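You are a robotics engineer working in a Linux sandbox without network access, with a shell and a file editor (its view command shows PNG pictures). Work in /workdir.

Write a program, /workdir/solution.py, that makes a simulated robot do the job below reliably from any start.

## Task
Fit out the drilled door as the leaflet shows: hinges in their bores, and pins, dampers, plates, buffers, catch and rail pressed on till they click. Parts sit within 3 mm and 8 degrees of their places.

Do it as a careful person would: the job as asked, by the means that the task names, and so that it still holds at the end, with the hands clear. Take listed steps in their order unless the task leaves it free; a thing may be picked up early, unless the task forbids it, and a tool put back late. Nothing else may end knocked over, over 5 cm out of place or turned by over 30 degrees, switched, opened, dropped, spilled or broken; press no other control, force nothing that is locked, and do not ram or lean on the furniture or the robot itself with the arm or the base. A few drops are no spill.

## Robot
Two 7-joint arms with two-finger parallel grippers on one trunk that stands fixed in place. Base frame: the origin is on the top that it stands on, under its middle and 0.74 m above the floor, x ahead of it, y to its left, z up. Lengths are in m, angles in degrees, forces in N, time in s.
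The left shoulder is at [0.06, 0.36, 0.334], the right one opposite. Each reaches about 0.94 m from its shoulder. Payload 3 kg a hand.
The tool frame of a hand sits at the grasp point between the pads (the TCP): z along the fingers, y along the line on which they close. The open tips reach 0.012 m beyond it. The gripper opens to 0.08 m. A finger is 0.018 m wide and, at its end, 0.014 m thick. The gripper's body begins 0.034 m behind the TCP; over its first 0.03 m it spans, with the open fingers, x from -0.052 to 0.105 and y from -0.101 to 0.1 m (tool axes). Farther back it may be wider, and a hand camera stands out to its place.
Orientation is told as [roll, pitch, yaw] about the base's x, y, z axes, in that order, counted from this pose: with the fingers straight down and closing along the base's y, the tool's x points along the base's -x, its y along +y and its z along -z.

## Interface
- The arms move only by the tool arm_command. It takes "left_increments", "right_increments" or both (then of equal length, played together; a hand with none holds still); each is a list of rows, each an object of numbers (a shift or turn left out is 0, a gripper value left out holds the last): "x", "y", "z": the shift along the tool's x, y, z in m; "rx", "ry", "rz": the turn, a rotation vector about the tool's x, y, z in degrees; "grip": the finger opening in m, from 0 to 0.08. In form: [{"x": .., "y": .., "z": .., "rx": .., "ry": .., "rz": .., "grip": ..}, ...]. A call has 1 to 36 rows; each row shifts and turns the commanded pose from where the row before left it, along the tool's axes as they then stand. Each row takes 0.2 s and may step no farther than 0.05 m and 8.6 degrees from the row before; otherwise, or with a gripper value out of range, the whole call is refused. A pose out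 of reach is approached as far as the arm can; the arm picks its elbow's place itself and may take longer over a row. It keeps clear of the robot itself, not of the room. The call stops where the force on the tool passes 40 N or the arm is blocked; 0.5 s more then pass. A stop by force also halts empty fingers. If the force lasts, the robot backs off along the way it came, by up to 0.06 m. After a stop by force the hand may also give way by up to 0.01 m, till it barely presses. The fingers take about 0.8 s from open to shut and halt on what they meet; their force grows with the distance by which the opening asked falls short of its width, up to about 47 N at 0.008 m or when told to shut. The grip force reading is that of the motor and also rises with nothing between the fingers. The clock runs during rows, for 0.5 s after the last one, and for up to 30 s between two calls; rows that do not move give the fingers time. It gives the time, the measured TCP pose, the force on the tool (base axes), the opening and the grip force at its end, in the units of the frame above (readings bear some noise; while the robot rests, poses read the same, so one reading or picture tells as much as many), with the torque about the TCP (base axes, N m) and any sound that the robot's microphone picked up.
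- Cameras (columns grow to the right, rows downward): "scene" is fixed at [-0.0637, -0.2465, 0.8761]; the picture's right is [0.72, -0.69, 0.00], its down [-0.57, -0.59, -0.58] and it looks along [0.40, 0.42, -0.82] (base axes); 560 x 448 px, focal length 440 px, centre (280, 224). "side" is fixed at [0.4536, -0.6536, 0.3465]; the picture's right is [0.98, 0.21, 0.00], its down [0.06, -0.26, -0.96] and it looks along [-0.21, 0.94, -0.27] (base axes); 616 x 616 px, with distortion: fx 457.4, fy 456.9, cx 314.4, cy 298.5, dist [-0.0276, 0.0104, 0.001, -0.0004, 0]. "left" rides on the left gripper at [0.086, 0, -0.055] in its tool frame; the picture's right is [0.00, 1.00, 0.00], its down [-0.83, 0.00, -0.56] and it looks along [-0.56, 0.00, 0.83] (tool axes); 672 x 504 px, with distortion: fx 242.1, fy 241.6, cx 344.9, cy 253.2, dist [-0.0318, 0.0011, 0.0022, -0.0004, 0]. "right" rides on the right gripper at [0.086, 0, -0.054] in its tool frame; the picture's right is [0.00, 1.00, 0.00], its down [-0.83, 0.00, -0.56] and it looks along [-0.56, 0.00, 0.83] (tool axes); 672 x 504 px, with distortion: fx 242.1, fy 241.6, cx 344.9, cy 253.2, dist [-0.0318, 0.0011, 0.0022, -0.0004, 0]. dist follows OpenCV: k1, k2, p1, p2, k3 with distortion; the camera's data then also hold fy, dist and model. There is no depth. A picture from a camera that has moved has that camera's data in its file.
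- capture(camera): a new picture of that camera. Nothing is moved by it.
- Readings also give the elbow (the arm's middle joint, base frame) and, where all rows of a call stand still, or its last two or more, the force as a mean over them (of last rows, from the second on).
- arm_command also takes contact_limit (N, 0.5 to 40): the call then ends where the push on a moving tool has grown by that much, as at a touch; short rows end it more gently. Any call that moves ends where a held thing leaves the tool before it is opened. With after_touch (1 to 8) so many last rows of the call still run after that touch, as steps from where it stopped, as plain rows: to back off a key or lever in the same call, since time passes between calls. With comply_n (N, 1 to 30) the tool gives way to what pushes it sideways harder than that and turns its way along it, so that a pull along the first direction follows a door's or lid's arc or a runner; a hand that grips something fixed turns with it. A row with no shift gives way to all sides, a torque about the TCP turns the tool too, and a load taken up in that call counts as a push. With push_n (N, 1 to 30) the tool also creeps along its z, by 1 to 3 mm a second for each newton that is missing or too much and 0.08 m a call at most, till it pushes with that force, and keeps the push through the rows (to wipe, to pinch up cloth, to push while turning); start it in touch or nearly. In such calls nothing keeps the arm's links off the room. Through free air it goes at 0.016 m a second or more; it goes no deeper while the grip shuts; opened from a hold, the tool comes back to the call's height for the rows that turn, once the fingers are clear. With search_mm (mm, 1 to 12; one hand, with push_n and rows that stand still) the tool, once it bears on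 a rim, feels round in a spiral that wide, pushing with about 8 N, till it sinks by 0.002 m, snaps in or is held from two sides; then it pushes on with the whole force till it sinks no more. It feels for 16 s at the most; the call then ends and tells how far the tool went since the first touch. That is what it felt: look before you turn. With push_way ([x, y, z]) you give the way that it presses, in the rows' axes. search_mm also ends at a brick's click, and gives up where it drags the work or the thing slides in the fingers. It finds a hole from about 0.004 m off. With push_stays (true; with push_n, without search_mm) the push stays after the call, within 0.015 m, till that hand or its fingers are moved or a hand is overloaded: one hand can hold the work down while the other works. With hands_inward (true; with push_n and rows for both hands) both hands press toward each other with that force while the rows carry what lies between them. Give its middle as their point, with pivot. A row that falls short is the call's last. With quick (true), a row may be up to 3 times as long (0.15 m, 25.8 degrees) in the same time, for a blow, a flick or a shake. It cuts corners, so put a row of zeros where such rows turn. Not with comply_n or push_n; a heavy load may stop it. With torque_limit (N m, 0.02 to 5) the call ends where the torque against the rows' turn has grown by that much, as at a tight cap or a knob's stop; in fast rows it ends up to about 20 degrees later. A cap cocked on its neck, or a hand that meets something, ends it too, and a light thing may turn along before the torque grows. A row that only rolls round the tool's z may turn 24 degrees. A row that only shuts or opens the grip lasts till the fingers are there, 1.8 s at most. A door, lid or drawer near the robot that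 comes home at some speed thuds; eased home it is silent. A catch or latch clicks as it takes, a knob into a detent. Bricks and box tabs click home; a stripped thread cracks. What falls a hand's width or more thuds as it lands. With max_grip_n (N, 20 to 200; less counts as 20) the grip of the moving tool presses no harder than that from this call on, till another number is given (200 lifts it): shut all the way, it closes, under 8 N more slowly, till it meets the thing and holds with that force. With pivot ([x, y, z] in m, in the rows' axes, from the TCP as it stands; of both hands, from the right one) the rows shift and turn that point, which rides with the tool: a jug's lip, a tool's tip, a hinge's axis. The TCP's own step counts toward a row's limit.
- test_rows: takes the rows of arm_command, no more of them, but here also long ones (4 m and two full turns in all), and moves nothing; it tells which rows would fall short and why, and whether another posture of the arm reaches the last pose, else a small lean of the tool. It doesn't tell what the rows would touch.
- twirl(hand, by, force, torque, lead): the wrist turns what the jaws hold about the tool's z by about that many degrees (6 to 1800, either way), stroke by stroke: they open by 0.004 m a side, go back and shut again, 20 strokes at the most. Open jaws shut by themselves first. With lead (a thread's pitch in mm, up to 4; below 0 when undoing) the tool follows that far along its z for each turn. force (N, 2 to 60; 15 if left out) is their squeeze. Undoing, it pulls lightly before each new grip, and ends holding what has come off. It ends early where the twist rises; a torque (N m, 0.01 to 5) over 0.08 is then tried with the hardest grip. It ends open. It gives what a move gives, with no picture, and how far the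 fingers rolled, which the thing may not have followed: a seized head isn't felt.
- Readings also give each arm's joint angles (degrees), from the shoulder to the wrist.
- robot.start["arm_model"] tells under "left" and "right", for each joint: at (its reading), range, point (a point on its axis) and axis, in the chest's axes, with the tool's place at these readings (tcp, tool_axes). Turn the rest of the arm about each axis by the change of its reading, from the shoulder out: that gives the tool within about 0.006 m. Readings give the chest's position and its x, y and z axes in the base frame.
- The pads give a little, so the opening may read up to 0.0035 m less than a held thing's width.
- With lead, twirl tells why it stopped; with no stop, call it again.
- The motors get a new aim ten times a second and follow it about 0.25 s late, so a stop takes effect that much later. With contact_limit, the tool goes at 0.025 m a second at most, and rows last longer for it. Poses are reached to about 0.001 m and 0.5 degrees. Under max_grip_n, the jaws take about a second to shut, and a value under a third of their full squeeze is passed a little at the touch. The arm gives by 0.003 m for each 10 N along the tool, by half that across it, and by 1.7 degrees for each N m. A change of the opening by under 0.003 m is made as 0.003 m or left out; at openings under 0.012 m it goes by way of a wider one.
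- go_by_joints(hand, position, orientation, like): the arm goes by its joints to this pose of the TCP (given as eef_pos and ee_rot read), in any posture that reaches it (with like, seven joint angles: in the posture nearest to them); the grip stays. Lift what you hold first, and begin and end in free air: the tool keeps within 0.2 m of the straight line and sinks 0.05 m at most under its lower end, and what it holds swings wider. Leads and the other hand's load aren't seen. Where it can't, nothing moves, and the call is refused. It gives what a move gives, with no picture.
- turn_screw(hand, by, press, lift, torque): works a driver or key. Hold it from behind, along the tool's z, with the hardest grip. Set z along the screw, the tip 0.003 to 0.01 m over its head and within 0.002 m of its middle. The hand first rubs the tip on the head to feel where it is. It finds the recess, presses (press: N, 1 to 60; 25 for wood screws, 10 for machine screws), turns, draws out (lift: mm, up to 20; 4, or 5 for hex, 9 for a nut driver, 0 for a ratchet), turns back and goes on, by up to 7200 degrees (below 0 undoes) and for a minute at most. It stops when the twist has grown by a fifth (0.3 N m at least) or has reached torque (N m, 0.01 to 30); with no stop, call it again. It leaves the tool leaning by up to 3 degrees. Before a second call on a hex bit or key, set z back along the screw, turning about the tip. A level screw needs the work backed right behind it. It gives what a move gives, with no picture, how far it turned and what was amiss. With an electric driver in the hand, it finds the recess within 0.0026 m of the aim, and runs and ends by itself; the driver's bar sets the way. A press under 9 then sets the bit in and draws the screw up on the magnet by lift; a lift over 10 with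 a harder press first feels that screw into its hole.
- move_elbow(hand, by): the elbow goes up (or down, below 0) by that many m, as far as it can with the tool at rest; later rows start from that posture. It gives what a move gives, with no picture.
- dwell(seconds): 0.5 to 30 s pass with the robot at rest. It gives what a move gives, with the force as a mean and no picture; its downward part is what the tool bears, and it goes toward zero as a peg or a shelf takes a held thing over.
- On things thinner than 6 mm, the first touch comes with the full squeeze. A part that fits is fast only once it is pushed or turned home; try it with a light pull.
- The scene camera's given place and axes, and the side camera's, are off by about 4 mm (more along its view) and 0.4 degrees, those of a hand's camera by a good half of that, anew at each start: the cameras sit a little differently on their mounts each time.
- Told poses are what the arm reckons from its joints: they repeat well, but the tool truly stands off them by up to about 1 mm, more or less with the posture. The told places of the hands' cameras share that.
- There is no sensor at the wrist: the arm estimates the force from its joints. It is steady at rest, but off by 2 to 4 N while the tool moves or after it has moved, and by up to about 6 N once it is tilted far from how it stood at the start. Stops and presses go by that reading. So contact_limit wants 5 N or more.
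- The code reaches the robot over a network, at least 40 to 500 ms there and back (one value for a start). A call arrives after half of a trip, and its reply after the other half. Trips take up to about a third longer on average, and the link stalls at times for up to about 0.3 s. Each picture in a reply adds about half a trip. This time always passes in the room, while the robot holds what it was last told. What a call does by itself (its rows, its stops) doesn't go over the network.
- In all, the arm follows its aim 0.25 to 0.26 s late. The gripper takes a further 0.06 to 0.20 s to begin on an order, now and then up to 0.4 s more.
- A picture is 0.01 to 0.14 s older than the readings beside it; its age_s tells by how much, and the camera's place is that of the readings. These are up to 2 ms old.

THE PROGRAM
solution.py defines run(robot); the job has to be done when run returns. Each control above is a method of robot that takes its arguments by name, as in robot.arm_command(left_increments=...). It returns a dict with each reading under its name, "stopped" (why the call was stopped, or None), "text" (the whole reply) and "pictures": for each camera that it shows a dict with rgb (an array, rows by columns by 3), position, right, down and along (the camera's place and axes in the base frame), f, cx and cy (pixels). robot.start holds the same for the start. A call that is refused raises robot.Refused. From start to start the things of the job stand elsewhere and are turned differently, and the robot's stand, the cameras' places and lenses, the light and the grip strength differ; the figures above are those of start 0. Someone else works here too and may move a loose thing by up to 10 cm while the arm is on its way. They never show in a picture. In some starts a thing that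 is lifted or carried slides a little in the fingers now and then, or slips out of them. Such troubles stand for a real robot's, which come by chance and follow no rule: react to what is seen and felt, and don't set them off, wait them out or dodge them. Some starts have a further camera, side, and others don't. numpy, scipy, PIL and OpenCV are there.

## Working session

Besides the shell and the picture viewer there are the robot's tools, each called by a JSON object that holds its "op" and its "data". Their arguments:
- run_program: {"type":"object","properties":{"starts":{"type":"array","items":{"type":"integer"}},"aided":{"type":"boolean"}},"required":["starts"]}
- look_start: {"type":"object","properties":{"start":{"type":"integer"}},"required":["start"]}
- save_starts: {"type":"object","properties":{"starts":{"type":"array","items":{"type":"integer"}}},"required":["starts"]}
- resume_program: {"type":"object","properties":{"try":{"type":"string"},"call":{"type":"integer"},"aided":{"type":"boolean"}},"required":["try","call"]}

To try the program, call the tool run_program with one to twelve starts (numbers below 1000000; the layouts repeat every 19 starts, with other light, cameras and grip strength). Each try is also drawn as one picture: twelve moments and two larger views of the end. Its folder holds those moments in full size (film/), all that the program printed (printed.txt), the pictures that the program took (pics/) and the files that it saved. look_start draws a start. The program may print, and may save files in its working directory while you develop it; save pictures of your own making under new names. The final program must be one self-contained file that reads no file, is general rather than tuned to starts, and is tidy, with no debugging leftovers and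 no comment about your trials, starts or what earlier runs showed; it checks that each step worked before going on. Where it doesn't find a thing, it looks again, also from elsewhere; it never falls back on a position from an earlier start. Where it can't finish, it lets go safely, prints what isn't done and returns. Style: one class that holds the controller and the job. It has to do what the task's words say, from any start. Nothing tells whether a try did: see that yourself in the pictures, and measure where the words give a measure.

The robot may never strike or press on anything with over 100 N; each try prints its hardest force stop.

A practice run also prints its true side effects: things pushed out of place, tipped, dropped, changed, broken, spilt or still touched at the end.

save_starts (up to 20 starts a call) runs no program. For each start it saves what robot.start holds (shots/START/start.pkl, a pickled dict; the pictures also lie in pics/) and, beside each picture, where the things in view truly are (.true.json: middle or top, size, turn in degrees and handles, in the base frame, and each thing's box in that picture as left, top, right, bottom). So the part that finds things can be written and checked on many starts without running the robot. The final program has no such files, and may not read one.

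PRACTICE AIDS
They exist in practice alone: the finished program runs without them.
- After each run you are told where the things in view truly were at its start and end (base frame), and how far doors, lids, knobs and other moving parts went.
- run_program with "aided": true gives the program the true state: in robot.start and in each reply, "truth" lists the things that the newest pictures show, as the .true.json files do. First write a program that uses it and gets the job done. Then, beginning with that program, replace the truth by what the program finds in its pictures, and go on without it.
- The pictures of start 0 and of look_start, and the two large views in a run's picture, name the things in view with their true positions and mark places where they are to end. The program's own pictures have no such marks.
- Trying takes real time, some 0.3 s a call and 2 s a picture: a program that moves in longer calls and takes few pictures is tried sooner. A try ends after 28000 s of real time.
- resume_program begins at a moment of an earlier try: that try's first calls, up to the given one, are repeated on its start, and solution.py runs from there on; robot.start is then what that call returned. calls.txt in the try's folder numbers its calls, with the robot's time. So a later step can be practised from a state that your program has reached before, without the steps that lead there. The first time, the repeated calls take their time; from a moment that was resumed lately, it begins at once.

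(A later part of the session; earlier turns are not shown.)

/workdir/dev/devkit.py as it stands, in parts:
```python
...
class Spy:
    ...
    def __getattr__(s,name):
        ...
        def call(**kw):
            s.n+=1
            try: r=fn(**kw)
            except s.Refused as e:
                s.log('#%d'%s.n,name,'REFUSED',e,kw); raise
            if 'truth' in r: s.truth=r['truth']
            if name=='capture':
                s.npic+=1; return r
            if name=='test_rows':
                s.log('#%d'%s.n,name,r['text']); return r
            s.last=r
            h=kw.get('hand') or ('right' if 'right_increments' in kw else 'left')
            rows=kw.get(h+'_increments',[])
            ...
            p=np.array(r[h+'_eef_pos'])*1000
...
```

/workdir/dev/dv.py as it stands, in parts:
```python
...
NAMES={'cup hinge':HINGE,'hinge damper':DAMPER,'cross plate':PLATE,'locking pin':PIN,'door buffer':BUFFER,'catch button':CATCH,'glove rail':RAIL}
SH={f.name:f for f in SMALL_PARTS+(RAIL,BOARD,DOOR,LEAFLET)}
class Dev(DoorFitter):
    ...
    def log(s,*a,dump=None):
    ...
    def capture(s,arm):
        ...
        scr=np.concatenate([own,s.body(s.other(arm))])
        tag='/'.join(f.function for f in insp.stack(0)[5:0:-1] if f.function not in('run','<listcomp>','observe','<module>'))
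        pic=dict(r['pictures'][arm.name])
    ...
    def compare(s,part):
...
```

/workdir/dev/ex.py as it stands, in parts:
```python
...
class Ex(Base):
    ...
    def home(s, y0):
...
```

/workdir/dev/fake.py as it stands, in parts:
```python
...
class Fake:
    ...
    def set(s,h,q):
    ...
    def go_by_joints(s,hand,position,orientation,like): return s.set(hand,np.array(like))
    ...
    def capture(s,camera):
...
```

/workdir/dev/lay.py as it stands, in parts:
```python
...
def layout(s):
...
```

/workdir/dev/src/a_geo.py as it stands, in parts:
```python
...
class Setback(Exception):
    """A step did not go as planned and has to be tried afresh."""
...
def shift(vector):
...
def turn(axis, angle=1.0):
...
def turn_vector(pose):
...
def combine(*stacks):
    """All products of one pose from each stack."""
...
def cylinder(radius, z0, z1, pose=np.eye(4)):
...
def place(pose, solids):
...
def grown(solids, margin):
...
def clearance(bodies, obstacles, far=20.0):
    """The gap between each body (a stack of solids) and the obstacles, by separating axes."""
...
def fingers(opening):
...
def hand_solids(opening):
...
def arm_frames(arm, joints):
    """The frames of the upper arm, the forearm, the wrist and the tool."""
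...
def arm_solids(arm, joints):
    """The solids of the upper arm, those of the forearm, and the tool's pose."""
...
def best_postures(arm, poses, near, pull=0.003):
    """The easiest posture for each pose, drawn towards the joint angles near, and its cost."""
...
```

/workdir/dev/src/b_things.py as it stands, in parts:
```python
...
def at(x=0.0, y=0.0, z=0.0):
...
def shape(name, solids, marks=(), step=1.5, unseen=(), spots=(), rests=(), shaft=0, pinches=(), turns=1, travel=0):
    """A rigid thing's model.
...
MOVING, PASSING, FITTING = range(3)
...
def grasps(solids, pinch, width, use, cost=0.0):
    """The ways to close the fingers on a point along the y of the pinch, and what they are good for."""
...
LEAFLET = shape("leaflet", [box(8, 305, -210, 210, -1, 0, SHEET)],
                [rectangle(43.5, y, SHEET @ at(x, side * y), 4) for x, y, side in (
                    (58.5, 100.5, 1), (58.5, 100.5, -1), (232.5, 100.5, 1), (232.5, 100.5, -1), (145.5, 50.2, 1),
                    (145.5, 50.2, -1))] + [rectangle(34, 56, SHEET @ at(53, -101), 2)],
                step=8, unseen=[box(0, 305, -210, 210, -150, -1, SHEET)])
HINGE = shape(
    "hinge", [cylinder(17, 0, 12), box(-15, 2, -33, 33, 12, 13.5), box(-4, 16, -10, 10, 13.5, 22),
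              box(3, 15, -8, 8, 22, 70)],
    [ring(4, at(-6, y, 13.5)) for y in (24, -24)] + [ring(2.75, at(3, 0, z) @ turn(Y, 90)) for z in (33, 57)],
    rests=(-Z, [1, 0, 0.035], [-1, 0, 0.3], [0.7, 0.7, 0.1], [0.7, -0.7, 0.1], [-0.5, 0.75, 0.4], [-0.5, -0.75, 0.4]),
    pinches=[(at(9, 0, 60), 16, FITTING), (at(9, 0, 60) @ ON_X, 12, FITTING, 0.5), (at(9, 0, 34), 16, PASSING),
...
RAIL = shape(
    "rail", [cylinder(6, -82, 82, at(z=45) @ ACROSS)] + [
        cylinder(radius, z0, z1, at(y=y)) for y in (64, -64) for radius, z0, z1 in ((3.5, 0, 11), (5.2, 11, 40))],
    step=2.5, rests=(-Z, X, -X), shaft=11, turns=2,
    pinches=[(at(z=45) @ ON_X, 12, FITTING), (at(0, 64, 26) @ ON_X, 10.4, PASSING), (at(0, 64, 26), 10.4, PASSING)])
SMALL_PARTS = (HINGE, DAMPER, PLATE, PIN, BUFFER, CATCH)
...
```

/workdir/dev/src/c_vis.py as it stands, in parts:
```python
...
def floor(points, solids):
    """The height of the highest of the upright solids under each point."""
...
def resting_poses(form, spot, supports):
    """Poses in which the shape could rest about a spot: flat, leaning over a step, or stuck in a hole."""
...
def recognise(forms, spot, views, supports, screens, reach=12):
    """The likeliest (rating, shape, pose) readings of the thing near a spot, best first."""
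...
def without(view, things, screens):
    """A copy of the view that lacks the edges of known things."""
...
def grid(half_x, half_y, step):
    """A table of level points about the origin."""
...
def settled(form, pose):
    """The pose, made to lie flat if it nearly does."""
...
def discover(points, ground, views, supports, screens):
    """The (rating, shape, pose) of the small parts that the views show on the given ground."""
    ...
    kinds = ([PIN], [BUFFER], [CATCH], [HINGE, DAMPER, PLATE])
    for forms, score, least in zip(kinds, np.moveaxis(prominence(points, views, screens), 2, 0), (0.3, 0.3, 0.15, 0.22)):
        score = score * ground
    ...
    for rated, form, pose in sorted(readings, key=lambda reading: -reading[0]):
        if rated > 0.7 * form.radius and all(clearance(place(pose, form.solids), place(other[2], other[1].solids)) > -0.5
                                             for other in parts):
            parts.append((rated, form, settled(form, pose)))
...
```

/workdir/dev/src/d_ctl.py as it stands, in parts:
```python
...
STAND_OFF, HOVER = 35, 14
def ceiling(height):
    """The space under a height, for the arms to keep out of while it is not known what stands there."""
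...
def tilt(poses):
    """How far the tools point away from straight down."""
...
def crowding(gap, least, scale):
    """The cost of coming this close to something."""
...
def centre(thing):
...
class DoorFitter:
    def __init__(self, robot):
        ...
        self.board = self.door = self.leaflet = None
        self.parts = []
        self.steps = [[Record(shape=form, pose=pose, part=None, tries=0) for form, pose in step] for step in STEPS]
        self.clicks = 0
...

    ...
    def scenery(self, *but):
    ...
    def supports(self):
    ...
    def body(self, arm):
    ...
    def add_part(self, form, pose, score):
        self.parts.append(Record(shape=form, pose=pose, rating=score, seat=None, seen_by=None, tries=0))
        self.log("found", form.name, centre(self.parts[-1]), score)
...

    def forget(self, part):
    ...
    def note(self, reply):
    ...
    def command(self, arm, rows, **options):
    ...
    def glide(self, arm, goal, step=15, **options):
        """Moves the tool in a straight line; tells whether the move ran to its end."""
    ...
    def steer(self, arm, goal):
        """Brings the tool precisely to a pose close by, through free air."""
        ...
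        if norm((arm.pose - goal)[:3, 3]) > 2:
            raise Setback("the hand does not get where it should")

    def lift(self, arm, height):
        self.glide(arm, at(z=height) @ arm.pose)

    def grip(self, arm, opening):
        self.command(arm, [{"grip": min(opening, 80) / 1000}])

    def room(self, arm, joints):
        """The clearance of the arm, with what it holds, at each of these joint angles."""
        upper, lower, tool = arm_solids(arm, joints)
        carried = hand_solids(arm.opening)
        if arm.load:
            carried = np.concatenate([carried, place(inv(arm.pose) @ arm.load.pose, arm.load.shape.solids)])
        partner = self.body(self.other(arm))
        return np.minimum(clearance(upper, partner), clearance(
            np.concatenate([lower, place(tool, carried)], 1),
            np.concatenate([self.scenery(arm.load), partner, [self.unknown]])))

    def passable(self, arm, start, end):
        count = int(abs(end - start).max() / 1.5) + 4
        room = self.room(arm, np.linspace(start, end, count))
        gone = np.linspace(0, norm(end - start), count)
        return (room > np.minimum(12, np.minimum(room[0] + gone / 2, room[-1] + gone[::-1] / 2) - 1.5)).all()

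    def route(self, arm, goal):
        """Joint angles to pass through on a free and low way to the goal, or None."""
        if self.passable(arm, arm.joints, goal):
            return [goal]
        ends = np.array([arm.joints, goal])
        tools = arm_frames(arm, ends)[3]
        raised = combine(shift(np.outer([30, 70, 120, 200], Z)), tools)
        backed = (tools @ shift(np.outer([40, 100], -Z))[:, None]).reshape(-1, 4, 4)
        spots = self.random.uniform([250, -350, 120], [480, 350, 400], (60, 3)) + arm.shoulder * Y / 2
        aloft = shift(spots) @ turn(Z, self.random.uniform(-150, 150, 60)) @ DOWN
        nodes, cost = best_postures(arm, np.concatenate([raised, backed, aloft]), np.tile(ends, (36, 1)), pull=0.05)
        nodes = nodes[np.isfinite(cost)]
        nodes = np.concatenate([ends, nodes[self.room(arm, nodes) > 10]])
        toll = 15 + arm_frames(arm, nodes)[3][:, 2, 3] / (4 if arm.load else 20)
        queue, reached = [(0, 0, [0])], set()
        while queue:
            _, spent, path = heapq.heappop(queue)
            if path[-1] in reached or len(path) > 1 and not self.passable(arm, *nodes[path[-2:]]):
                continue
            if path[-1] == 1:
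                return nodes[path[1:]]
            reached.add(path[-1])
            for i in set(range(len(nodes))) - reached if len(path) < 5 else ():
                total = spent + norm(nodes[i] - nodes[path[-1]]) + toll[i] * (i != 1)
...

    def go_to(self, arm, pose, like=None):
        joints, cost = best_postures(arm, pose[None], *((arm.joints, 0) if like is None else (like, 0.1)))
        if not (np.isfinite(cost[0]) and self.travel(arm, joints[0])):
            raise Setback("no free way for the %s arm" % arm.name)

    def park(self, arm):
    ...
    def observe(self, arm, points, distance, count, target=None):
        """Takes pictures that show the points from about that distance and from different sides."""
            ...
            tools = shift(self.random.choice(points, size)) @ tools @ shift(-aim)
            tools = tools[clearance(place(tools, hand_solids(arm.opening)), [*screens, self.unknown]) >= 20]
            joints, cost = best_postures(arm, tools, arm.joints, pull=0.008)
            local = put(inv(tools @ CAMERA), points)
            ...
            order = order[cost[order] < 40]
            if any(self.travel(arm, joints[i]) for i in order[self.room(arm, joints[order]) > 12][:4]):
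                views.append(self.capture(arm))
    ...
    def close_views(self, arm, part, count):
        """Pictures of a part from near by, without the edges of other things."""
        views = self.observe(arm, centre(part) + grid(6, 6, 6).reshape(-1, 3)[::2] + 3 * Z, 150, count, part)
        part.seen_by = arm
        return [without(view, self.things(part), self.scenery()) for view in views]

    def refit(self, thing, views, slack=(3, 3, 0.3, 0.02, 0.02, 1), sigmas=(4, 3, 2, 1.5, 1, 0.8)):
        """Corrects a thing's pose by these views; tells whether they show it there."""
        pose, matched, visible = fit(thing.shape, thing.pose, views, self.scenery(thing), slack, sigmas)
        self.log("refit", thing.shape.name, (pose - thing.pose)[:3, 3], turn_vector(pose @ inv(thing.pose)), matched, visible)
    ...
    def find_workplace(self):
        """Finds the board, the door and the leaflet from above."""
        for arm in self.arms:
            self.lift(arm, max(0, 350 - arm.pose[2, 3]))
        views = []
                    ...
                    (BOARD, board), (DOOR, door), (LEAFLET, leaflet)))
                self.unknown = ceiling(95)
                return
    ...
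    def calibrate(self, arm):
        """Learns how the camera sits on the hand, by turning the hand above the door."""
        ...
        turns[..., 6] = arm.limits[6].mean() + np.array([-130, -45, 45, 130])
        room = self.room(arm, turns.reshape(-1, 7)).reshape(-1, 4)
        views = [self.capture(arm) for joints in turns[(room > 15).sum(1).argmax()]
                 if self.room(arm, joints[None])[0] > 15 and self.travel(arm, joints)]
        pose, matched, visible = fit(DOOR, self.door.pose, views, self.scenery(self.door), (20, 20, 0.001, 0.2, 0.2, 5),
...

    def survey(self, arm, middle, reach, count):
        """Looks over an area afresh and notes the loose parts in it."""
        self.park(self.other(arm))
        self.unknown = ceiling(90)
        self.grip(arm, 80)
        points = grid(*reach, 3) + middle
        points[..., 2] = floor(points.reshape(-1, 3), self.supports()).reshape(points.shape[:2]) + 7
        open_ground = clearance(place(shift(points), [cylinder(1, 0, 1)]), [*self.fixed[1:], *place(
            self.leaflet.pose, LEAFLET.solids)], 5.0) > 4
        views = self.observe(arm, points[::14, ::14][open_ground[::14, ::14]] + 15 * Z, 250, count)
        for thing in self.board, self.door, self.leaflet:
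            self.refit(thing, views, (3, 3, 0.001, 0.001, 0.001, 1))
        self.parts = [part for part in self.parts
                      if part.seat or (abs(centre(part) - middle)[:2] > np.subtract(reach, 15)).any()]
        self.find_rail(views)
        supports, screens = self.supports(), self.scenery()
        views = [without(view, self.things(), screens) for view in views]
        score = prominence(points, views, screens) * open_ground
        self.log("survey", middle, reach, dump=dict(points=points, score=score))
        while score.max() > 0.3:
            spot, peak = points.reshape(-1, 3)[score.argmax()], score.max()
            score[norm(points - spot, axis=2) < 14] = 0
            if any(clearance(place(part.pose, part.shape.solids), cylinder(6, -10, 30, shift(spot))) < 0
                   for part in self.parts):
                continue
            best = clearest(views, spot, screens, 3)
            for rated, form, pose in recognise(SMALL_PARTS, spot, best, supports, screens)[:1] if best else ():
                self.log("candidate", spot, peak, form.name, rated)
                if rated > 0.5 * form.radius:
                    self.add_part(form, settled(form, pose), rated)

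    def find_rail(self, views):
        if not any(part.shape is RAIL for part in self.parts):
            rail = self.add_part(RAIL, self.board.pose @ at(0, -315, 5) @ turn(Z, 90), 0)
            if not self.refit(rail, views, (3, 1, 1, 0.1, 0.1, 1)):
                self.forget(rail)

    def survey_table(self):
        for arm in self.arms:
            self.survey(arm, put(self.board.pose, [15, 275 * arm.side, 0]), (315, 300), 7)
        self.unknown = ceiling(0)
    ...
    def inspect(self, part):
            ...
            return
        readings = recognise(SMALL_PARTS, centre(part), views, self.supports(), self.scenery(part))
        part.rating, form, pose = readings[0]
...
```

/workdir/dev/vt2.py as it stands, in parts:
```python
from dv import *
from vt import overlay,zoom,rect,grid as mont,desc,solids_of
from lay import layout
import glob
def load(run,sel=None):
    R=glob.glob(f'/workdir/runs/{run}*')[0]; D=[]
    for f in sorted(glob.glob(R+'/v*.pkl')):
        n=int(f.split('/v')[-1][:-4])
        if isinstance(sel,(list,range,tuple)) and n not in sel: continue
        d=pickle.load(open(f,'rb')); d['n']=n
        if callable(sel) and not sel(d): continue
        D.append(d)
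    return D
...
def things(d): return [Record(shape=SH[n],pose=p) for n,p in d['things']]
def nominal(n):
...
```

```bash
cd /workdir/dev/src && python3 - <<'EOF'
import re
s=open('d_ctl.py').read()

# ---- moving
a=s.index("    def room(self, arm, joints):"); b=s.index("    def go_to(self, arm, pose, like=None):")
s=s[:a]+'''    def room(self, arm, joints):
        """The clearance of the arm and its load at each of these joint angles: from things and from the unknown."""
        upper, lower, tool = arm_solids(arm, joints)
        carried = hand_solids(arm.opening)
        if arm.load:
            carried = np.concatenate([carried, place(inv(arm.pose) @ arm.load.pose, arm.load.shape.solids)])
        lower, partner = np.concatenate([lower, place(tool, carried)], 1), self.body(self.other(arm))
        known = clearance(lower, np.concatenate([self.scenery(arm.load), partner]))
        return np.array([np.minimum(known, clearance(upper, partner)), clearance(lower, self.unknown)])

    def passable(self, arm, start, end):
        """Whether the direct way keeps well clear of things, and leaves and enters the low space steeply."""
        joints = np.linspace(start, end, int(abs(end - start).max() / 1.5) + 4)
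        spots, room = arm_frames(arm, joints)[3][:, :2, 3], self.room(arm, joints)
        needed = [room[:, [i]] + [norm(joints - joints[i], axis=1) / 2, 2 * norm(spots - spots[i], axis=1) - 30]
                  for i in (0, -1)]
        return (room > np.minimum(np.minimum(*needed), [[20], [0]]) - 1.5).all()

    def route(self, arm, goal):
        """Joint angles to pass through on a free and low way to the goal, or None."""
        if self.passable(arm, arm.joints, goal):
            return [goal]
        ends = np.array([arm.joints, goal])
        tools = arm_frames(arm, ends)[3]
        raised = combine(shift(np.outer([25, 50, 80, 120, 200], Z)), tools)
        backed = (tools @ shift(np.outer([40, 100], -Z))[:, None]).reshape(-1, 4, 4)
        spots = self.random.uniform([250, -350, 120], [480, 350, 400], (60, 3)) + arm.shoulder * Y / 2
        aloft = shift(spots) @ turn(Z, self.random.uniform(-150, 150, 60)) @ DOWN
        nodes, cost = best_postures(arm, np.concatenate([raised, backed, aloft]), np.tile(ends, (37, 1)), pull=0.05)
        nodes = nodes[np.isfinite(cost)]
        nodes = np.concatenate([ends, nodes[(self.room(arm, nodes).T > [10, 0]).all(1)]])
        toll = 15 + arm_frames(arm, nodes)[3][:, 2, 3] / (4 if arm.load else 20)
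        queue, reached = [(0, 0, [0])], set()
        while queue:
            _, spent, path = heapq.heappop(queue)
            if path[-1] in reached or len(path) > 1 and not self.passable(arm, *nodes[path[-2:]]):
                continue
            if path[-1] == 1:
                return list(nodes[path[1:]])
            reached.add(path[-1])
            for i in set(range(len(nodes))) - reached if len(path) < 6 else ():
                total = spent + norm(nodes[i] - nodes[path[-1]]) + toll[i] * (i != 1)
                heapq.heappush(queue, (total + norm(nodes[i] - goal), total, path + [i]))

    def swing(self, arm, goal):
        """Goes straight to these joint angles in short legs; tells whether it arrived."""
        for joints in np.linspace(arm.joints, goal, int(abs(goal - arm.joints)[:6].max() / 45) + 2)[1:]:
            tool = arm_frames(arm, joints)[3]
            angles = Rotation.from_matrix((tool @ DOWN)[:3, :3]).as_euler("xyz", degrees=True)
            try:
                reply = self.note(self.robot.go_by_joints(hand=arm.name, position=(tool[:3, 3] / 1000).tolist(),
                                                          orientation=angles.tolist(), like=joints.tolist()))
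            except self.robot.Refused:
                return False
            if reply["stopped"] or abs(arm.joints - joints).max() > 40:
                return False
        return True

    def travel(self, arm, goal):
        """Goes to these joint angles round all that is known; tells whether it arrived."""
        route = self.route(arm, goal)
        return bool(route) and all(self.swing(arm, joints) for joints in route)

'''+s[b:]
s=s.replace('''        if not (np.isfinite(cost[0]) and self.travel(arm, joints[0])):
''','''        if not (np.isfinite(cost[0]) and any(self.travel(arm, joints[0]) for _ in range(2))):
''')
s=s.replace("order[self.room(arm, joints[order]) > 12][:4]","order[self.room(arm, joints[order])[0] > 12][:4]")
s=s.replace('''            tools = tools[clearance(place(tools, hand_solids(arm.opening)), [*screens, self.unknown]) >= 20]
''','''            hands = place(tools, hand_solids(arm.opening))
            tools = tools[(clearance(hands, screens) >= 20) & (clearance(hands, self.unknown) > 2)]
''')
s=s.replace("room = self.room(arm, turns.reshape(-1, 7)).reshape(-1, 4)","room = self.room(arm, turns.reshape(-1, 7))[0].reshape(-1, 4)")
s=s.replace("if self.room(arm, joints[None])[0] > 15 and","if self.room(arm, joints[None])[0, 0] > 15 and")
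s=s.replace("self.unknown = ceiling(95)","self.unknown = ceiling(88)")
s=s.replace("get where it should","get where it should")

a=s.index("    def survey(self, arm, middle, reach, count):")
s=s[:a]+'''    def survey(self, arm, middle, reach, count):
        """Looks over an area afresh and notes the loose parts in it."""
        self.park(self.other(arm))
        self.spread(arm)
        points = grid(*reach, 3) + middle
        points[..., 2] = floor(points.reshape(-1, 3), self.supports()).reshape(points.shape[:2]) + 7
        ground = clearance(place(shift(points), [cylinder(1, 0, 1)]),
                           [*self.fixed[1:], *place(self.leaflet.pose, LEAFLET.solids)], 8.0) > 6
        views = self.observe(arm, points[::14, ::14][ground[::14, ::14]] + 15 * Z, 250, count)
        for thing in self.board, self.door, self.leaflet:
            self.refit(thing, views, (3, 3, 0.001, 0.001, 0.001, 1))
        self.parts = [part for part in self.parts
                      if part.seat or (abs(centre(part) - middle)[:2] > np.subtract(reach, 15)).any()]
        self.find_rail(views)
        screens = self.scenery()
        views = [without(view, self.things(), screens) for view in views]
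        for rated, form, pose in discover(points, ground, views, self.supports(), screens):
            if all(clearance(place(pose, form.solids), place(part.pose, part.shape.solids)) > -1 for part in self.parts):
                self.add_part(form, pose, rated)

    def find_rail(self, views):
        if not any(part.shape is RAIL for part in self.parts):
            self.add_part(RAIL, self.board.pose @ at(0, -315, 5) @ turn(Z, 90), 0)

    def survey_table(self):
        for arm in self.arms:
            self.survey(arm, put(self.board.pose, [15, 275 * arm.side, 0]), (315, 300), 7)

    def look_round(self, spot):
        """Looks afresh at the place from which a part has gone."""
        self.doubts.append(spot)
        arms = sorted(self.arms, key=lambda arm: abs(norm((spot - arm.shoulder)[:2]) - 450))
        self.survey(arms[0], spot, (140, 140), 4)

    def inspect(self, arm, part):
        """Makes sure from close by what a loose part is and how it lies."""
        self.park(self.other(arm))
        self.spread(arm)
        views = self.close_views(arm, part, 3)
        if part.shape is RAIL:
            found = self.refit(part, views, (2, 2, 1, 1, 1, 1))
        else:
            readings = recognise(SMALL_PARTS, centre(part), views, self.supports(), self.scenery(part))
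            self.log("inspect", part.shape.name, [(round(r), f.name, round(p[2, 2], 1)) for r, f, p in readings[:4]], put(readings[0][2], readings[0][1].middle))
            part.rating, form, pose = readings[0]
            found = part.rating > form.radius
            if found:
                part.shape, part.pose = form, settled(form, pose)
        if not found:
            self.forget(part)
            self.look_round(centre(part))
            raise Setback("the %s is not where it was" % part.shape.name)

    # ------------------------------------------------------------ planning

    def ways(self, arm, poses, grasps, part, rise, least=1.0):
        """For each grasp, the easiest of the part's poses to use it at: cost, pose and joint angles.

        The hand has to be free to rise by so much and to back off along its fingers.
        """
        obstacles = self.scenery(part)
        tools, which = combine(poses, grasps["pose"]), np.tile(np.arange(len(grasps)), len(poses))
        alive = np.nonzero(tilt(tools) < 62)[0]
        hands = np.concatenate([fingers(grasps["width"] + SPREAD), np.tile(grown(PALM, 1.5), (len(grasps), 1, 1, 1))], 1)
        alive = alive[clearance(place(tools[alive], hands[which[alive]]), obstacles, 2.0) > least]
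        tools, which = tools[alive], which[alive]
        gap = np.min([clearance(place(moved, hands[which]), obstacles, 7.0) for moved in (
            at(z=4) @ tools, at(z=rise / 2) @ tools, at(z=rise) @ tools, tools @ at(z=-STAND_OFF / 2),
            tools @ at(z=-STAND_OFF))], 0)
        joints, strain = best_postures(arm, tools, arm.joints, pull=0)
        found = Record(cost=np.full((len(poses), len(grasps)), np.inf), joints=np.zeros((len(poses), len(grasps), 7)))
        found.joints.reshape(-1, 7)[alive] = joints
        found.cost.flat[alive] = (grasps["cost"][which] + (tilt(tools) / 35) ** 2 + crowding(gap, least, 1.5) + strain
                                  + crowding(clearance(arm_solids(arm, joints)[1], obstacles, 40.0), 10, 10))
        best = found.cost.argmin(0), np.arange(len(grasps))
        return Record(cost=found.cost[best], poses=poses[best[0]], joints=found.joints[best])

    def target(self, seat):
        return self.door.pose @ seat.pose

    def fitting_costs(self, arm, part, seat):
        """How hard it is to fit the part with each of its grasps."""
        form = part.shape
        cost, fitting = np.full(len(form.grasps), np.inf), form.grasps["use"] == FITTING
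        cost[fitting] = self.ways(arm, self.target(seat) @ form.symmetry, form.grasps[fitting], part,
                                  form.travel + HOVER).cost
        return cost

    def meeting(self, giver, part, grasp, onward):
        """How to pass a part held by this grasp to the other hand, given the onward costs of that hand's grasps."""
        form, taker, draw = part.shape, self.other(giver), self.random.integers
        choices = np.repeat(np.argsort(onward)[:80], len(form.symmetry))
        choices = self.random.permutation(choices[np.isfinite(onward[choices])])[:500]
        takes = form.grasps[choices]
        takes["pose"] = form.symmetry[draw(len(form.symmetry), size=len(takes))] @ takes["pose"]
        hands = np.concatenate([fingers(takes["width"] + SPREAD), np.tile(grown(PALM, 4), (len(takes), 1, 1, 1))], 1)
        giving = place(grasp["pose"], hand_solids(grasp["width"]))
        leaving = place(grasp["pose"] @ at(z=[0, -15]), hand_solids(grasp["width"] + SPREAD)).reshape(-1, 4, 4)
        gap = np.minimum(clearance(place(takes["pose"] @ at(z=-15), hands), giving, 8.0),
                         clearance(place(takes["pose"], hands), [*giving, *leaving], 8.0))
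        cost = onward[choices] + crowding(gap, 1.2, 2)
        if not np.isfinite(cost).any():
            return Record(cost=np.inf)
        k = self.random.choice(np.argsort(cost)[:min(25, np.isfinite(cost).sum())], 4000)
        spots = self.random.uniform([230, -120, 110], [400, 120, 220], (4000, 3))
        poses = shift(spots) @ turn(Rotation.random(4000, self.random).as_rotvec(degrees=True))
        gives, gets = poses @ grasp["pose"], poses @ takes["pose"][k]
        cost = (cost[k] + (tilt(gives) / 70) ** 2 + (tilt(gets) / 70) ** 2 + spots[:, 2] / 200
                + giver.side * (gives[:, 1, 2] - gets[:, 1, 2]) + 1.5)
        i = np.argsort(cost)[:400]
        (give_joints, give_strain), (get_joints, get_strain) = (
            best_postures(arm, tools[i], arm.joints, pull=0) for arm, tools in ((giver, gives), (taker, gets)))
        cost, plans = cost[i] + give_strain + get_strain, [Record(cost=np.inf)]
        for j in np.argsort(cost)[:min(40, np.isfinite(cost).sum())]:
            limbs = [np.concatenate(arm_solids(arm, joints[j])[:2]) for arm, joints in ((giver, give_joints), (taker, get_joints))]
            palms = [place(tools[i[j]], PALM) for tools in (gives, gets)]
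            gap = min(clearance(limbs[0], [*limbs[1], *palms[1]], 60.0), clearance(limbs[1], palms[0], 60.0),
                      clearance(np.concatenate([limbs[0][2:], limbs[1][2:], *palms]), self.scenery(part)[:], 60.0),
                      clearance(np.concatenate(palms), self.unknown, 60.0) + 25)
            plans.append(Record(cost=cost[j] + crowding(gap, 20, 15), pose=poses[i[j]], grasp=takes[k[i[j]]],
                                give_joints=give_joints[j], get_joints=get_joints[j]))
        return min(plans, key=lambda plan: plan.cost)

    def plan(self, part, seat, arms):
        """Which of the arms takes a loose part and how: to fit it, to pass it on, or to lay it in the open."""
        form, plans = part.shape, []
        onward = {arm.name: self.fitting_costs(arm, part, seat) for arm in self.arms}
        for arm in arms:
            picks = self.ways(arm, part.pose @ form.symmetry, form.grasps, part, 60)
            cost = picks.cost + self.random.uniform(0, 0.1 + part.tries, len(picks.cost))

            def consider(i, use, rest):
                grasp = form.grasps[[i]][0]
                grasp["pose"] = inv(part.pose) @ picks.poses[i] @ grasp["pose"]
                plans.append(Record(cost=cost[i] + rest, arm=arm, grasp=grasp, use=use, joints=picks.joints[i]))

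            direct = (cost + onward[arm.name]).argmin()
            consider(direct, FITTING, onward[arm.name][direct])
            consider(cost.argmin(), MOVING, 20 + 10 * part.moves)
            passing, theirs = cost + np.where(form.grasps["use"] == MOVING, np.inf, 0), onward[self.other(arm).name]
            for _ in range(6):
                i = passing.argmin()
                if passing[i] + theirs.min() + 6 < min(plan.cost for plan in plans):
                    consider(i, PASSING, 2 + self.meeting(arm, part, form.grasps[i], theirs).cost)
                passing += 2 * (norm(form.grasps["pose"] - form.grasps["pose"][i], axis=(1, 2)) < 8)
                passing[i] = np.inf
        self.log("plans", form.name, [(p.arm.name[0], "MPF"[p.use], round(float(p.cost), 1)) for p in plans])
        best = min(plans, key=lambda plan: plan.cost)
        if not np.isfinite(best.cost):
            raise Setback("no way to take the %s" % form.name)
        return best

    # ------------------------------------------------------------ handling

    def held(self, arm):
        """The grasp by which the arm holds its load now."""
        grasp = np.array([arm.grasp])
        grasp["pose"] = inv(arm.load.pose) @ arm.pose
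        return grasp

    def take(self, arm, part, grasp, joints):
        """Closes the fingers on a part, after a last look at it."""
        hold, width = grasp["pose"], grasp["width"]
        self.grip(arm, width + SPREAD)
        self.go_to(arm, part.pose @ hold @ at(z=-STAND_OFF), joints)
        before = centre(part)
        view = without(self.capture(arm), self.things(part), self.scenery())
        if not self.refit(part, [view], (0.5, 0.5, 0.3, 0.3, 0.3, 1), (3, 2, 1.5, 1, 0.8)) or norm(centre(part) - before) > 2.5:
            raise Setback("the %s has been moved" % part.shape.name)
        self.steer(arm, part.pose @ hold @ at(z=-14))
        self.glide(arm, part.pose @ hold, step=2, contact_limit=6)
        miss = inv(part.pose @ hold) @ arm.pose
        self.log("reached", miss[:3, 3], turn_vector(miss))
        if norm(miss[:3, 3]) < 3.5:
            self.grip(arm, 0)
        if abs(arm.opening - width + 0.5) > 2:
            self.withdraw(arm, width)
            raise Setback("the fingers do not close on the %s" % part.shape.name)
        part.pose = arm.pose @ inv(hold @ shift(miss[:3, 3] * [1, 0, 1]) @ turn(turn_vector(miss) * Y))
        arm.load, arm.grasp = part, grasp

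    def withdraw(self, arm, width):
        """Opens the fingers and backs off."""
        arm.load = None
        self.grip(arm, width + SPREAD)
        self.glide(arm, arm.pose @ at(z=-STAND_OFF), step=8)

    def fetch(self, seat):
        """Picks up a part for the seat; gives the arm that holds it."""
        part = self.choose(seat.shape)
        part.tries += 1
        plan = self.plan(part, seat, self.arms)
        for arms in self.arms, None:
            looking = plan.arm
            self.inspect(looking, part)
            self.compare(part)
            if part.shape is not seat.shape:
                raise Setback("that is no %s" % seat.shape.name)
            plan = self.plan(part, seat, arms or [looking])
            if plan.arm is looking:
                break
        self.take(plan.arm, part, plan.grasp, plan.joints)
        part.next = plan.use
        self.glide(plan.arm, at(z=30) @ plan.arm.pose, step=5)
        return plan.arm

    def choose(self, form):
        """The most promising loose part of a kind."""
        loose = [part for part in self.parts if part.shape is form and not part.seat]
        if not loose:
            self.survey_table()
            raise Setback("no %s in sight" % form.name)
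        return max(loose, key=lambda part: part.rating / form.radius - part.tries - sum(
            norm(centre(part) - spot) < 15 for spot in self.doubts))

    def track(self, arm, view):
        """Finds how the load sits between the pads; tells by how much that has changed."""
        part = arm.load
        before = part.pose
        if not self.refit(part, [view], (0.6, 0.2, 0.6, 0.5, 2, 0.5), (4, 3, 2, 1.5, 1, 0.8), arm.pose):
            raise Setback("the %s is not seen between the fingers" % part.shape.name)
        return abs(put(part.pose, part.shape.edges[:, :3]) - put(before, part.shape.edges[:, :3])).max()

    def hand_over(self, giver, seat):
        """Passes the load to the other hand; gives that arm."""
        part, taker = giver.load, self.other(giver)
        plan = self.meeting(giver, part, self.held(giver)[0], self.fitting_costs(taker, part, seat))
        if not np.isfinite(plan.cost):
            raise Setback("the hands cannot meet")
        self.park(taker)
        self.go_to(giver, plan.pose @ inv(part.pose) @ giver.pose, plan.give_joints)
        self.spread(taker)
        if not self.refit(part, self.close_views(taker, part, 2), (2, 2, 2, 1.5, 1.5, 1.5)):
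            raise Setback("the %s is not seen between the fingers" % part.shape.name)
        self.take(taker, part, plan.grasp, plan.get_joints)
        self.withdraw(giver, giver.grasp["width"])
        part.next = FITTING
        self.park(giver)
        return taker

    def put_down(self, arm):
        """Lays the load on a free place of the door, where both hands can get at it."""
        part, form = arm.load, arm.load.shape
        spots = put(self.door.pose, [[x, y, 0] for x in (25, -55) for y in (0, 30, -30, 110, -110)])
        free = clearance(place(shift(spots), [cylinder(form.radius, 1, 30)]), self.scenery(part, self.door, self.board), 40.0)
        spot = spots[(free - np.arange(len(spots)) + self.random.uniform(0, 5 * part.moves, len(spots))).argmax()]
        rests = [poses for poses in resting_poses(form, spot, self.supports()) if poses[0, 2, 3] > spot[2] - 1]
        way = self.ways(arm, at(z=1.5) @ combine(np.concatenate(rests), form.symmetry), self.held(arm), part, 40, 0.3)
        if not np.isfinite(way.cost[0]):
            raise Setback("no place to lay the %s" % form.name)
        goal = way.poses[0] @ inv(part.pose) @ arm.pose
        self.go_to(arm, at(z=12) @ goal, way.joints[0])
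        self.glide(arm, at(z=-4) @ goal, step=1, contact_limit=5)
        self.withdraw(arm, arm.grasp["width"])
        part.moves, part.tries = part.moves + 1, 0

    def insert(self, arm, seat):
        """Sets the load on its seat and pushes it home."""
        part, form = arm.load, seat.shape
        self.park(self.other(arm))
        way = self.ways(arm, self.target(seat) @ form.symmetry, self.held(arm), part, form.travel + HOVER, -0.5)
        if not np.isfinite(way.cost[0]):
            part.next = PASSING
            raise Setback("the %s cannot be fitted as it is held" % form.name)
        turned = inv(self.target(seat)) @ way.poses[0]

        def above(height):
            return at(z=height) @ self.target(seat) @ turned @ inv(part.pose) @ arm.pose

        def height():
            return (part.pose - self.target(seat))[2, 3]

        self.go_to(arm, above(form.travel + HOVER), way.joints[0])
        view = self.capture(arm)
        self.track(arm, view)
        if not self.refit(self.door, [view], (3, 3, 1, 0.02, 0.02, 1)):
            raise Setback("the door has been moved")
        self.compare(part)
        self.steer(arm, above(form.travel + 3))
        clicks = self.clicks
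        self.glide(arm, above(-2), step=2, contact_limit=8)
        self.log("height", height(), "of", form.travel)
        down = (-arm.pose[2, :3]).tolist()
        if height() > form.travel - 1.5:
            self.command(arm, [{}] * 3, push_n=10, search_mm=4, push_way=down)
            self.log("searched", height(), (part.pose - self.target(seat))[:2, 3])
            self.glide(arm, at(z=-height() - 2) @ arm.pose, step=2, contact_limit=8)
        if form is not HINGE and self.clicks == clicks:
            self.glide(arm, at(z=-min(height(), 12) - 14) @ arm.pose, step=1, contact_limit=30)
        self.log("pressed", height(), (part.pose - self.target(seat))[:2, 3], self.clicks - clicks)
        if height() > 2 and self.clicks == clicks:
            self.glide(arm, at(z=form.travel + HOVER - height()) @ arm.pose, step=3)
            raise Setback("the %s does not go in" % form.name)
        self.withdraw(arm, arm.grasp["width"])
        part.seat, seat.part, part.pose = seat, part, self.target(seat)
        view = self.capture(arm)
        self.refit(self.door, [view], (3, 3, 1, 0.02, 0.02, 1))
        self.refit(part, [view], (0.3, 0.3, 3, 1, 1, 1))
        self.compare(part)
        self.log("SEATED", form.name, self.clicks - clicks)

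    # ------------------------------------------------------------ the job

    def advance(self, seat):
        """Does the next thing that brings a part nearer to the seat."""
        arm = next((arm for arm in self.arms if arm.load), None)
        if not arm:
            self.fetch(seat)
        elif arm.opening < arm.grasp["width"] - 3:
            part, arm.load = arm.load, None
            self.forget(part)
            raise Setback("the %s has slipped away" % part.shape.name)
        elif arm.load.next == FITTING:
            self.insert(arm, seat)
        elif arm.load.next == PASSING:
            self.hand_over(arm, seat)
        else:
            self.put_down(arm)

    def fill(self, seat):
        while not seat.part and seat.tries < 4:
            try:
                self.advance(seat)
            except Setback as reason:
                seat.tries += 1
                self.log("SETBACK", reason)
            self.checkpoint()
'''
s=s.replace('''    def room(self, arm, joints):''','''    def spread(self, arm):
        """Opens the fingers out of the camera's view, well above the table."""
        if arm.opening < 70:
            self.lift(arm, max(0, 115 - arm.pose[2, 3]))
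            self.grip(arm, 80)

    def room(self, arm, joints):''')
s=s.replace('''        self.glide(arm, at(z=height) @ arm.pose)

    def grip''','''        if height > 0:
            self.glide(arm, at(z=height) @ arm.pose)

    def grip''').replace("max(0, 115 - arm.pose[2, 3])","115 - arm.pose[2, 3]").replace("max(0, 350 - arm.pose[2, 3])","350 - arm.pose[2, 3]")
s=s.replace("seat=None, seen_by=None, tries=0))","seat=None, tries=0, moves=0))").replace("        part.seen_by = arm\n","")
s=s.replace("        self.parts = []\n","        self.parts, self.doubts = [], []\n")
s=s.replace("sigmas=(4, 3, 2, 1.5, 1, 0.8)):\n        \"\"\"Corrects","sigmas=(4, 3, 2, 1.5, 1, 0.8), axes=np.eye(4)):\n        \"\"\"Corrects").replace("self.scenery(thing), slack, sigmas)","self.scenery(thing), slack, sigmas, axes)")
s=s.replace("at(z=[0, -15])","shift([0 * Z, -15 * Z])").replace("self.scenery(part)[:]","self.scenery(part)")
s=s.replace('min(opening, 80) / 1000','float(min(opening, 80)) / 1000')
open('d_ctl.py','w').write(s)

s=open('c_vis.py').read()
s=s.replace("(0.3, 0.3, 0.15, 0.22)","(0.27, 0.3, 0.15, 0.27)")
s=s.replace('''        if rated > 0.7 * form.radius and all(clearance(place(pose, form.solids), place(other[2], other[1].solids)) > -0.5
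                                             for other in parts):''','''        if rated > 0.9 * form.radius and all(clearance(place(pose, form.solids), place(other_pose, other.solids))
                                             > (-0.5 if other.shaft else 3) for _, other, other_pose in parts):''')
open('c_vis.py','w').write(s)
EOF
cd /workdir/dev && python3 - <<'EOF'
s=open('devkit.py').read()
s=s.replace("s.log('#%d'%s.n,name,'REFUSED',e,kw); raise","s.n-=1; s.log('#-',name,'REFUSED',e,{k:(np.round(v,3).tolist() if isinstance(v,list) and not isinstance(v[0],dict) else v) for k,v in kw.items()}); raise")
s=s.replace("s.n+=1\n","s.n+=1\n",1)
open('devkit.py','w').write(s)
s=open('dv.py').read()
s=s.replace("""'<module>'))""","""'<module>','_run_code','_run_module_as_main','fill','advance'))""")
s+='''
    def checkpoint(s):
        if not s.save: return
        d={k:v for k,v in vars(s).items() if k!='robot'}
        with open('ck%04d.pkl'%s.robot.n,'wb') as f: P(f).dump(d)
        s.robot.log('    CHECKPOINT',s.robot.n)
    @classmethod
    def resume(cls,robot,path):
        s=cls.__new__(cls); s.__dict__.update(U(open(path,'rb')).load()); s.robot=robot; robot.n=int(path[-8:-4]); return s
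class P(pickle.Pickler):
    def persistent_id(s,o): return o.name if isinstance(o,Record) and hasattr(o,'edges') else None
class U(pickle.Unpickler):
    def persistent_load(s,n): return SH[n]
'''
open('dv.py','w').write(s)
open('job.py','w').write('''from dv import *
def main(robot,ck=None,upto=99,order=None):
    if ck: c=Dev.resume(Spy(robot),'/workdir/runs/'+ck)
    else:
        c=Dev(Spy(robot)); c.find_workplace()
        for a in c.arms: c.calibrate(a)
        c.survey_table(); c.checkpoint()
    seats=[s for st in c.steps for s in st]
    for i in order or range(min(upto,len(seats))):
        seats[i].tries=0; c.fill(seats[i])
        if not seats[i].part: print('failed at',i,seats[i].shape.name); break
''')
open('pt.py','w').write('''"""offline planner test on true layouts"""
from vt2 import *
from fake import Fake
def truepose(t,rng):
    f=NAMES[t['name']]; c=np.array(t['centre'])*1000
    if t['tilt']<5: T=turn(Z,t['yaw']+90)
    elif t['tilt']>170: T=turn(X,180)
    elif f.shaft: T=turn(Z,t['yaw'])@turn(Y,90)
    elif t['tilt']>80:
        down={'hinge':[1,0,.035],'damper':[Y,X,-Y][rng.integers(3)] if c[2]%9>1.5 and c[2]%9<2.5 else X,'plate':X}[f.name]
        T=np.eye(4); T[:3,:3]=Rotation.align_vectors([-Z],[down])[0].as_matrix(); T=turn(Z,t['yaw'])@T
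    else: T=turn(X,t['tilt']*(-1 if c[1]>400 else 1))@turn(Z,t['yaw']+90)
    return shift(c)@T@shift(-f.middle)
def setup(n):
    fk=Fake(n); c=Dev(Spy(fk)); c.save=False; fk.c.arms=c.arms; fk.arm={a.name:a for a in c.arms}; c.log=lambda *a,**k:0
    y0,W=nominal(n); c.board,c.door,c.leaflet=W[:3]; c.add_part(RAIL,W[3].pose,0); rng=np.random.default_rng(n)
    for t in layout(n):
        if t['name'] in NAMES and t['name']!='glove rail': c.add_part(NAMES[t['name']],truepose(t,rng),50)
    c.unknown=ceiling(88)
    return c
if __name__=='__main__':
  for n in map(int,sys.argv[1:]):
    c=setup(n); print('==',n)
    for st in c.steps:
        for seat in st:
            L=[p for p in c.parts if p.shape is seat.shape and not p.seat]
            if not L: continue
            p=L[0]; t0=time.time(); out=[]; c.log=lambda *a,**k:out.append(a)
            try: pl=c.plan(p,seat,c.arms); r='%s %s %.1f tilt %.0f w%.1f'%(pl.arm.name,'MPF'[pl.use],pl.cost,tilt(p.pose@pl.grasp['pose']),pl.grasp['width'])
            except Setback as e: r=str(e)
            print('%-7s %s t%3.0f  %-32s %.0fs '%(p.shape.name,centre(p).round(),180-tilt(p.pose),r,time.time()-t0),' '.join('%s%s%.0f'%x for x in out[0][2]),flush=True)
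            p.seat=seat; seat.part=p; p.pose=c.target(seat)
''')
EOF
cd /tmp && python3 /workdir/dev/pt.py 4 0
```

```text
== 4
hinge   [430. 299.  44.] t  0  left F 1.7 tilt 15 w16.0         0s  lF2 lM21 rF2 rM22
hinge   [325. 295.  44.] t  0  right F 2.0 tilt 0 w16.0         0s  lF3 lM22 rF2 rM21Traceback (most recent call last):
  File "/workdir/dev/pt.py", line 29, in <module>
    try: pl=c.plan(p,seat,c.arms); r='%s %s %.1f tilt %.0f w%.1f'%(pl.arm.name,'MPF'[pl.use],pl.cost,tilt(p.pose@pl.grasp['pose']),pl.grasp['width'])
            ~~~~~~^^^^^^^^^^^^^^^
  File "/workdir/dev/src/d_ctl.py", line 426, in plan
    picks = self.ways(arm, part.pose @ form.symmetry, form.grasps, part, 60)
  File "/workdir/dev/src/d_ctl.py", line 367, in ways
    joints, strain = best_postures(arm, tools, arm.joints, pull=0)
                     ~~~~~~~~~~~~~^^^^^^^^^^^^^^^^^^^^^^^^^^^^^^^^
  File "/workdir/dev/src/a_geo.py", line 204, in best_postures
    joints, cost = postures(arm, poses)
                   ~~~~~~~~^^^^^^^^^^^^
  File "/workdir/dev/src/a_geo.py", line 199, in postures
    return joints.reshape(len(poses), -1, 7), strain.reshape(len(poses), -1)
           ~~~~~~~~~~~~~~^^^^^^^^^^^^^^^^^^^
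ValueError: cannot reshape array of size 0 into shape (0,newaxis,7)
```

```bash
cd /workdir/dev/src && python3 - <<'EOF'
s=open('a_geo.py').read()
s=s.replace("return joints.reshape(len(poses), -1, 7), strain.reshape(len(poses), -1)","return joints.reshape(-1, 4 * len(q7), 7), strain.reshape(-1, 4 * len(q7))")
open('a_geo.py','w').write(s)
EOF
cd /tmp && (python3 /workdir/dev/pt.py 4 0 > p1.txt 2>&1 & python3 /workdir/dev/pt.py 3 11 >p2.txt 2>&1; wait; cat p1.txt p2.txt | cut -c1-170)
```

```text
== 4
hinge   [430. 299.  44.] t  0  left F 1.7 tilt 15 w16.0         0s  lF2 lM21 rF2 rM22
hinge   [325. 295.  44.] t  0  right F 2.0 tilt 0 w16.0         0s  lF3 lM22 rF2 rM21
pin     [ 136. -248.    6.] t 90  no way to take the pin           5s  lFinf lMinf rFinf rMinf
pin     [ 241. -195.   24.] t  0  no way to take the pin           3s  lFinf lMinf rFinf rMinf
pin     [ 258. -229.   15.] t 90  left M 24.6 tilt 0 w18.1         5s  lFinf lM25 rFinf rM26
pin     [ 320. -242.   15.] t 90  no way to take the pin           4s  lFinf lMinf rFinf rMinf
damper  [440. 404.  20.] t  0  left F 1.9 tilt 0 w21.5          0s  lF2 lM21 rF6 rM23
damper  [362. 480.  11.] t  0  left F 2.3 tilt 0 w21.5          0s  lF2 lM21 rFinf rMinf
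plate   [250. 319.  21.] t  0  right F 2.7 tilt 15 w20.5        0s  lF4 lM22 rF3 rM22
plate   [319. 426.  21.] t  0  left F 2.9 tilt 0 w20.5          0s  lF3 lM22 rF5 rM24
buffer  [ 383. -299.   16.] t 90  right M 24.4 tilt 0 w21.3        4s  lFinf lM25 rFinf rM24
buffer  [ 273. -319.   16.] t 90  left M 24.3 tilt 15 w22.2        4s  lFinf lM24 rFinf rM25
catch   [ 218. -314.   20.] t  0  left F 4.2 tilt 15 w18.0         2s  lF4 lM23 rF6 rM24
rail    [ 310. -270.   39.] t  0  left F 2.1 tilt 0 w12.0          0s  lF2 lM21 rF3 rM22
== 0
hinge   [205. 635.  16.] t 92  left P 9.0 tilt 2 w16.0          0s  lFinf lM22 lPinf lP9 rFinf rMinf
hinge   [325. 445.  44.] t  0  left F 2.4 tilt 15 w16.0         0s  lF2 lM22 rF6 rM23
pin     [231. -90.  15.] t 90  left M 24.4 tilt 0 w22.7         6s  lFinf lM24 rFinf rM25
pin     [340. -14.  15.] t 90  right M 21.3 tilt 0 w12.0        5s  lFinf lM23 lPinf lPinf rFinf rM21 rPinf rPinf
pin     [287. -45.  24.] t  0  no way to take the pin           3s  lFinf lMinf rFinf rMinf
pin     [295. -93.  15.] t 90  right M 24.4 tilt 0 w22.7        5s  lFinf lM25 rFinf rM24
damper  [451. 583.  18.] t 23  left F 2.8 tilt 23 w21.5         0s  lF3 lM21 rFinf rMinf
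damper  [433. 322.  20.] t  0  left F 5.1 tilt 0 w30.5          0s  lF5 lM22 rF6 rM23
plate   [236. 440.  21.] t  0  left F 4.8 tilt 15 w20.5         0s  lF5 lM23 rFinf rMinf
plate   [130. 549.  10.] t 90  left M 23.1 tilt 0 w24.0         0s  lFinf lM23 lPinf lPinf lPinf lPinf lPinf lPinf rFinf rMinf
buffer  [ 307. -149.   16.] t 90  no way to take the buffer        4s  lFinf lMinf rFinf rMinf
buffer  [492. -85.   7.] t 90  right M 22.5 tilt 0 w14.0        4s  lFinf lM23 lPinf lPinf rFinf rM22 rPinf rPinf
catch   [ 271. -171.   20.] t  0  right F 3.8 tilt 15 w18.0        3s  lF4 lM21 rF4 rM22
rail    [ 310. -120.   39.] t  0  right F 2.1 tilt 0 w12.0         0s  lF3 lM21 rF2 rM21
== 3
hinge   [305. 364.  35.] t  0  right F 2.6 tilt 0 w16.0         0s  lF4 lM22 rF3 rM22
hinge   [325. 145.  44.] t  0  right F 2.0 tilt 0 w16.0         0s  lF2 lM21 rF2 rM21
pin     [ 352. -313.   15.] t 90  left P 13.2 tilt 0 w7.0          8s  lFinf lM22 lP13 lP13 lPinf lPinf rFinf rM22 rP14 rP14 rPinf rPinf
pin     [ 321. -378.   15.] t 90  right M 24.3 tilt 0 w18.1        5s  lFinf lM25 rFinf rM24
pin     [ 207. -381.   15.] t 90  no way to take the pin           4s  lFinf lMinf rFinf rMinf
pin     [ 333. -345.   24.] t  0  no way to take the pin           2s  lFinf lMinf rFinf rMinf
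damper  [503. 346.  11.] t  0  left F 1.7 tilt 0 w21.5          0s  lF2 lM21 rF6 rM23
damper  [411. 218.  20.] t  0  left F 2.2 tilt 0 w21.5          0s  lF2 lM21 rF2 rM21
plate   [236. 140.  21.] t  0  right F 2.1 tilt 15 w20.5        0s  lF2 lM22 rF2 rM21
plate   [221. 245.  21.] t  0  right F 2.4 tilt 0 w20.5         0s  lF4 lM23 rF2 rM21
buffer  [ 487. -368.    7.] t 90  right P 12.0 tilt 0 w5.0         4s  lFinf lMinf rFinf rM22 rP12 rP12 rPinf rPinf
buffer  [ 289. -518.   10.] t180  right P 14.3 tilt 0 w5.0         3s  lFinf lMinf rFinf rM22 rP16 rP14
catch   [ 367. -494.   11.] t  0  right F 3.2 tilt 15 w18.0        2s  lFinf lMinf rF3 rM22
rail    [ 310. -420.   39.] t  0  right F 3.1 tilt 15 w12.0        0s  lFinf lMinf rF3 rM22
== 11
hinge   [390. 564.  44.] t  0  left F 1.8 tilt 15 w16.0         0s  lF2 lM21 rFinf rMinf
hinge   [325. 445.  44.] t  0  left F 2.3 tilt 15 w16.0         0s  lF2 lM22 rF6 rM23
pin     [195. -45.  24.] t  0  no way to take the pin           3s  lFinf lMinf rFinf rMinf
pin     [164. -88.  15.] t 90  right M 24.2 tilt 0 w22.7        4s  lFinf lMinf rFinf rM24
pin     [287. -45.  24.] t  0  no way to take the pin           3s  lFinf lMinf rFinf rMinf
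pin     [271. -88.  15.] t 90  right M 23.8 tilt 0 w18.1        4s  lFinf lM24 rFinf rM24
damper  [325. 598.  11.] t 90  left P 12.6 tilt 15 w30.5        0s  lFinf lM21 lPinf lP13 lPinf lPinf lPinf rFinf rMinf
damper  [127. 534.  11.] t 90  left P 19.1 tilt 30 w30.5        1s  lFinf lM26 lPinf lPinf lPinf lPinf lP19 lPinf rFinf rMinf
plate   [222. 482.  21.] t  0  left F 4.3 tilt 0 w20.5          0s  lF4 lM23 rFinf rMinf
plate   [229. 573.  21.] t  0  left F 2.5 tilt 15 w20.5         0s  lF2 lM22 rFinf rMinf
buffer  [ 271. -165.   16.] t 90  left M 22.4 tilt 0 w20.0         3s  lFinf lM22 rFinf rM23
buffer  [449. -75.  16.] t 90  right P 9.4 tilt 0 w5.0          6s  lFinf lM22 lP12 lP12 lPinf lPinf rFinf rM22 rP9 rP10 rPinf rPinf
catch   [ 156. -178.   20.] t  0  right F 4.8 tilt 0 w18.0         3s  lF5 lM21 rF5 rM22
rail    [ 310. -120.   39.] t  0  right F 2.1 tilt 0 w12.0         0s  lF3 lM21 rF2 rM21
```

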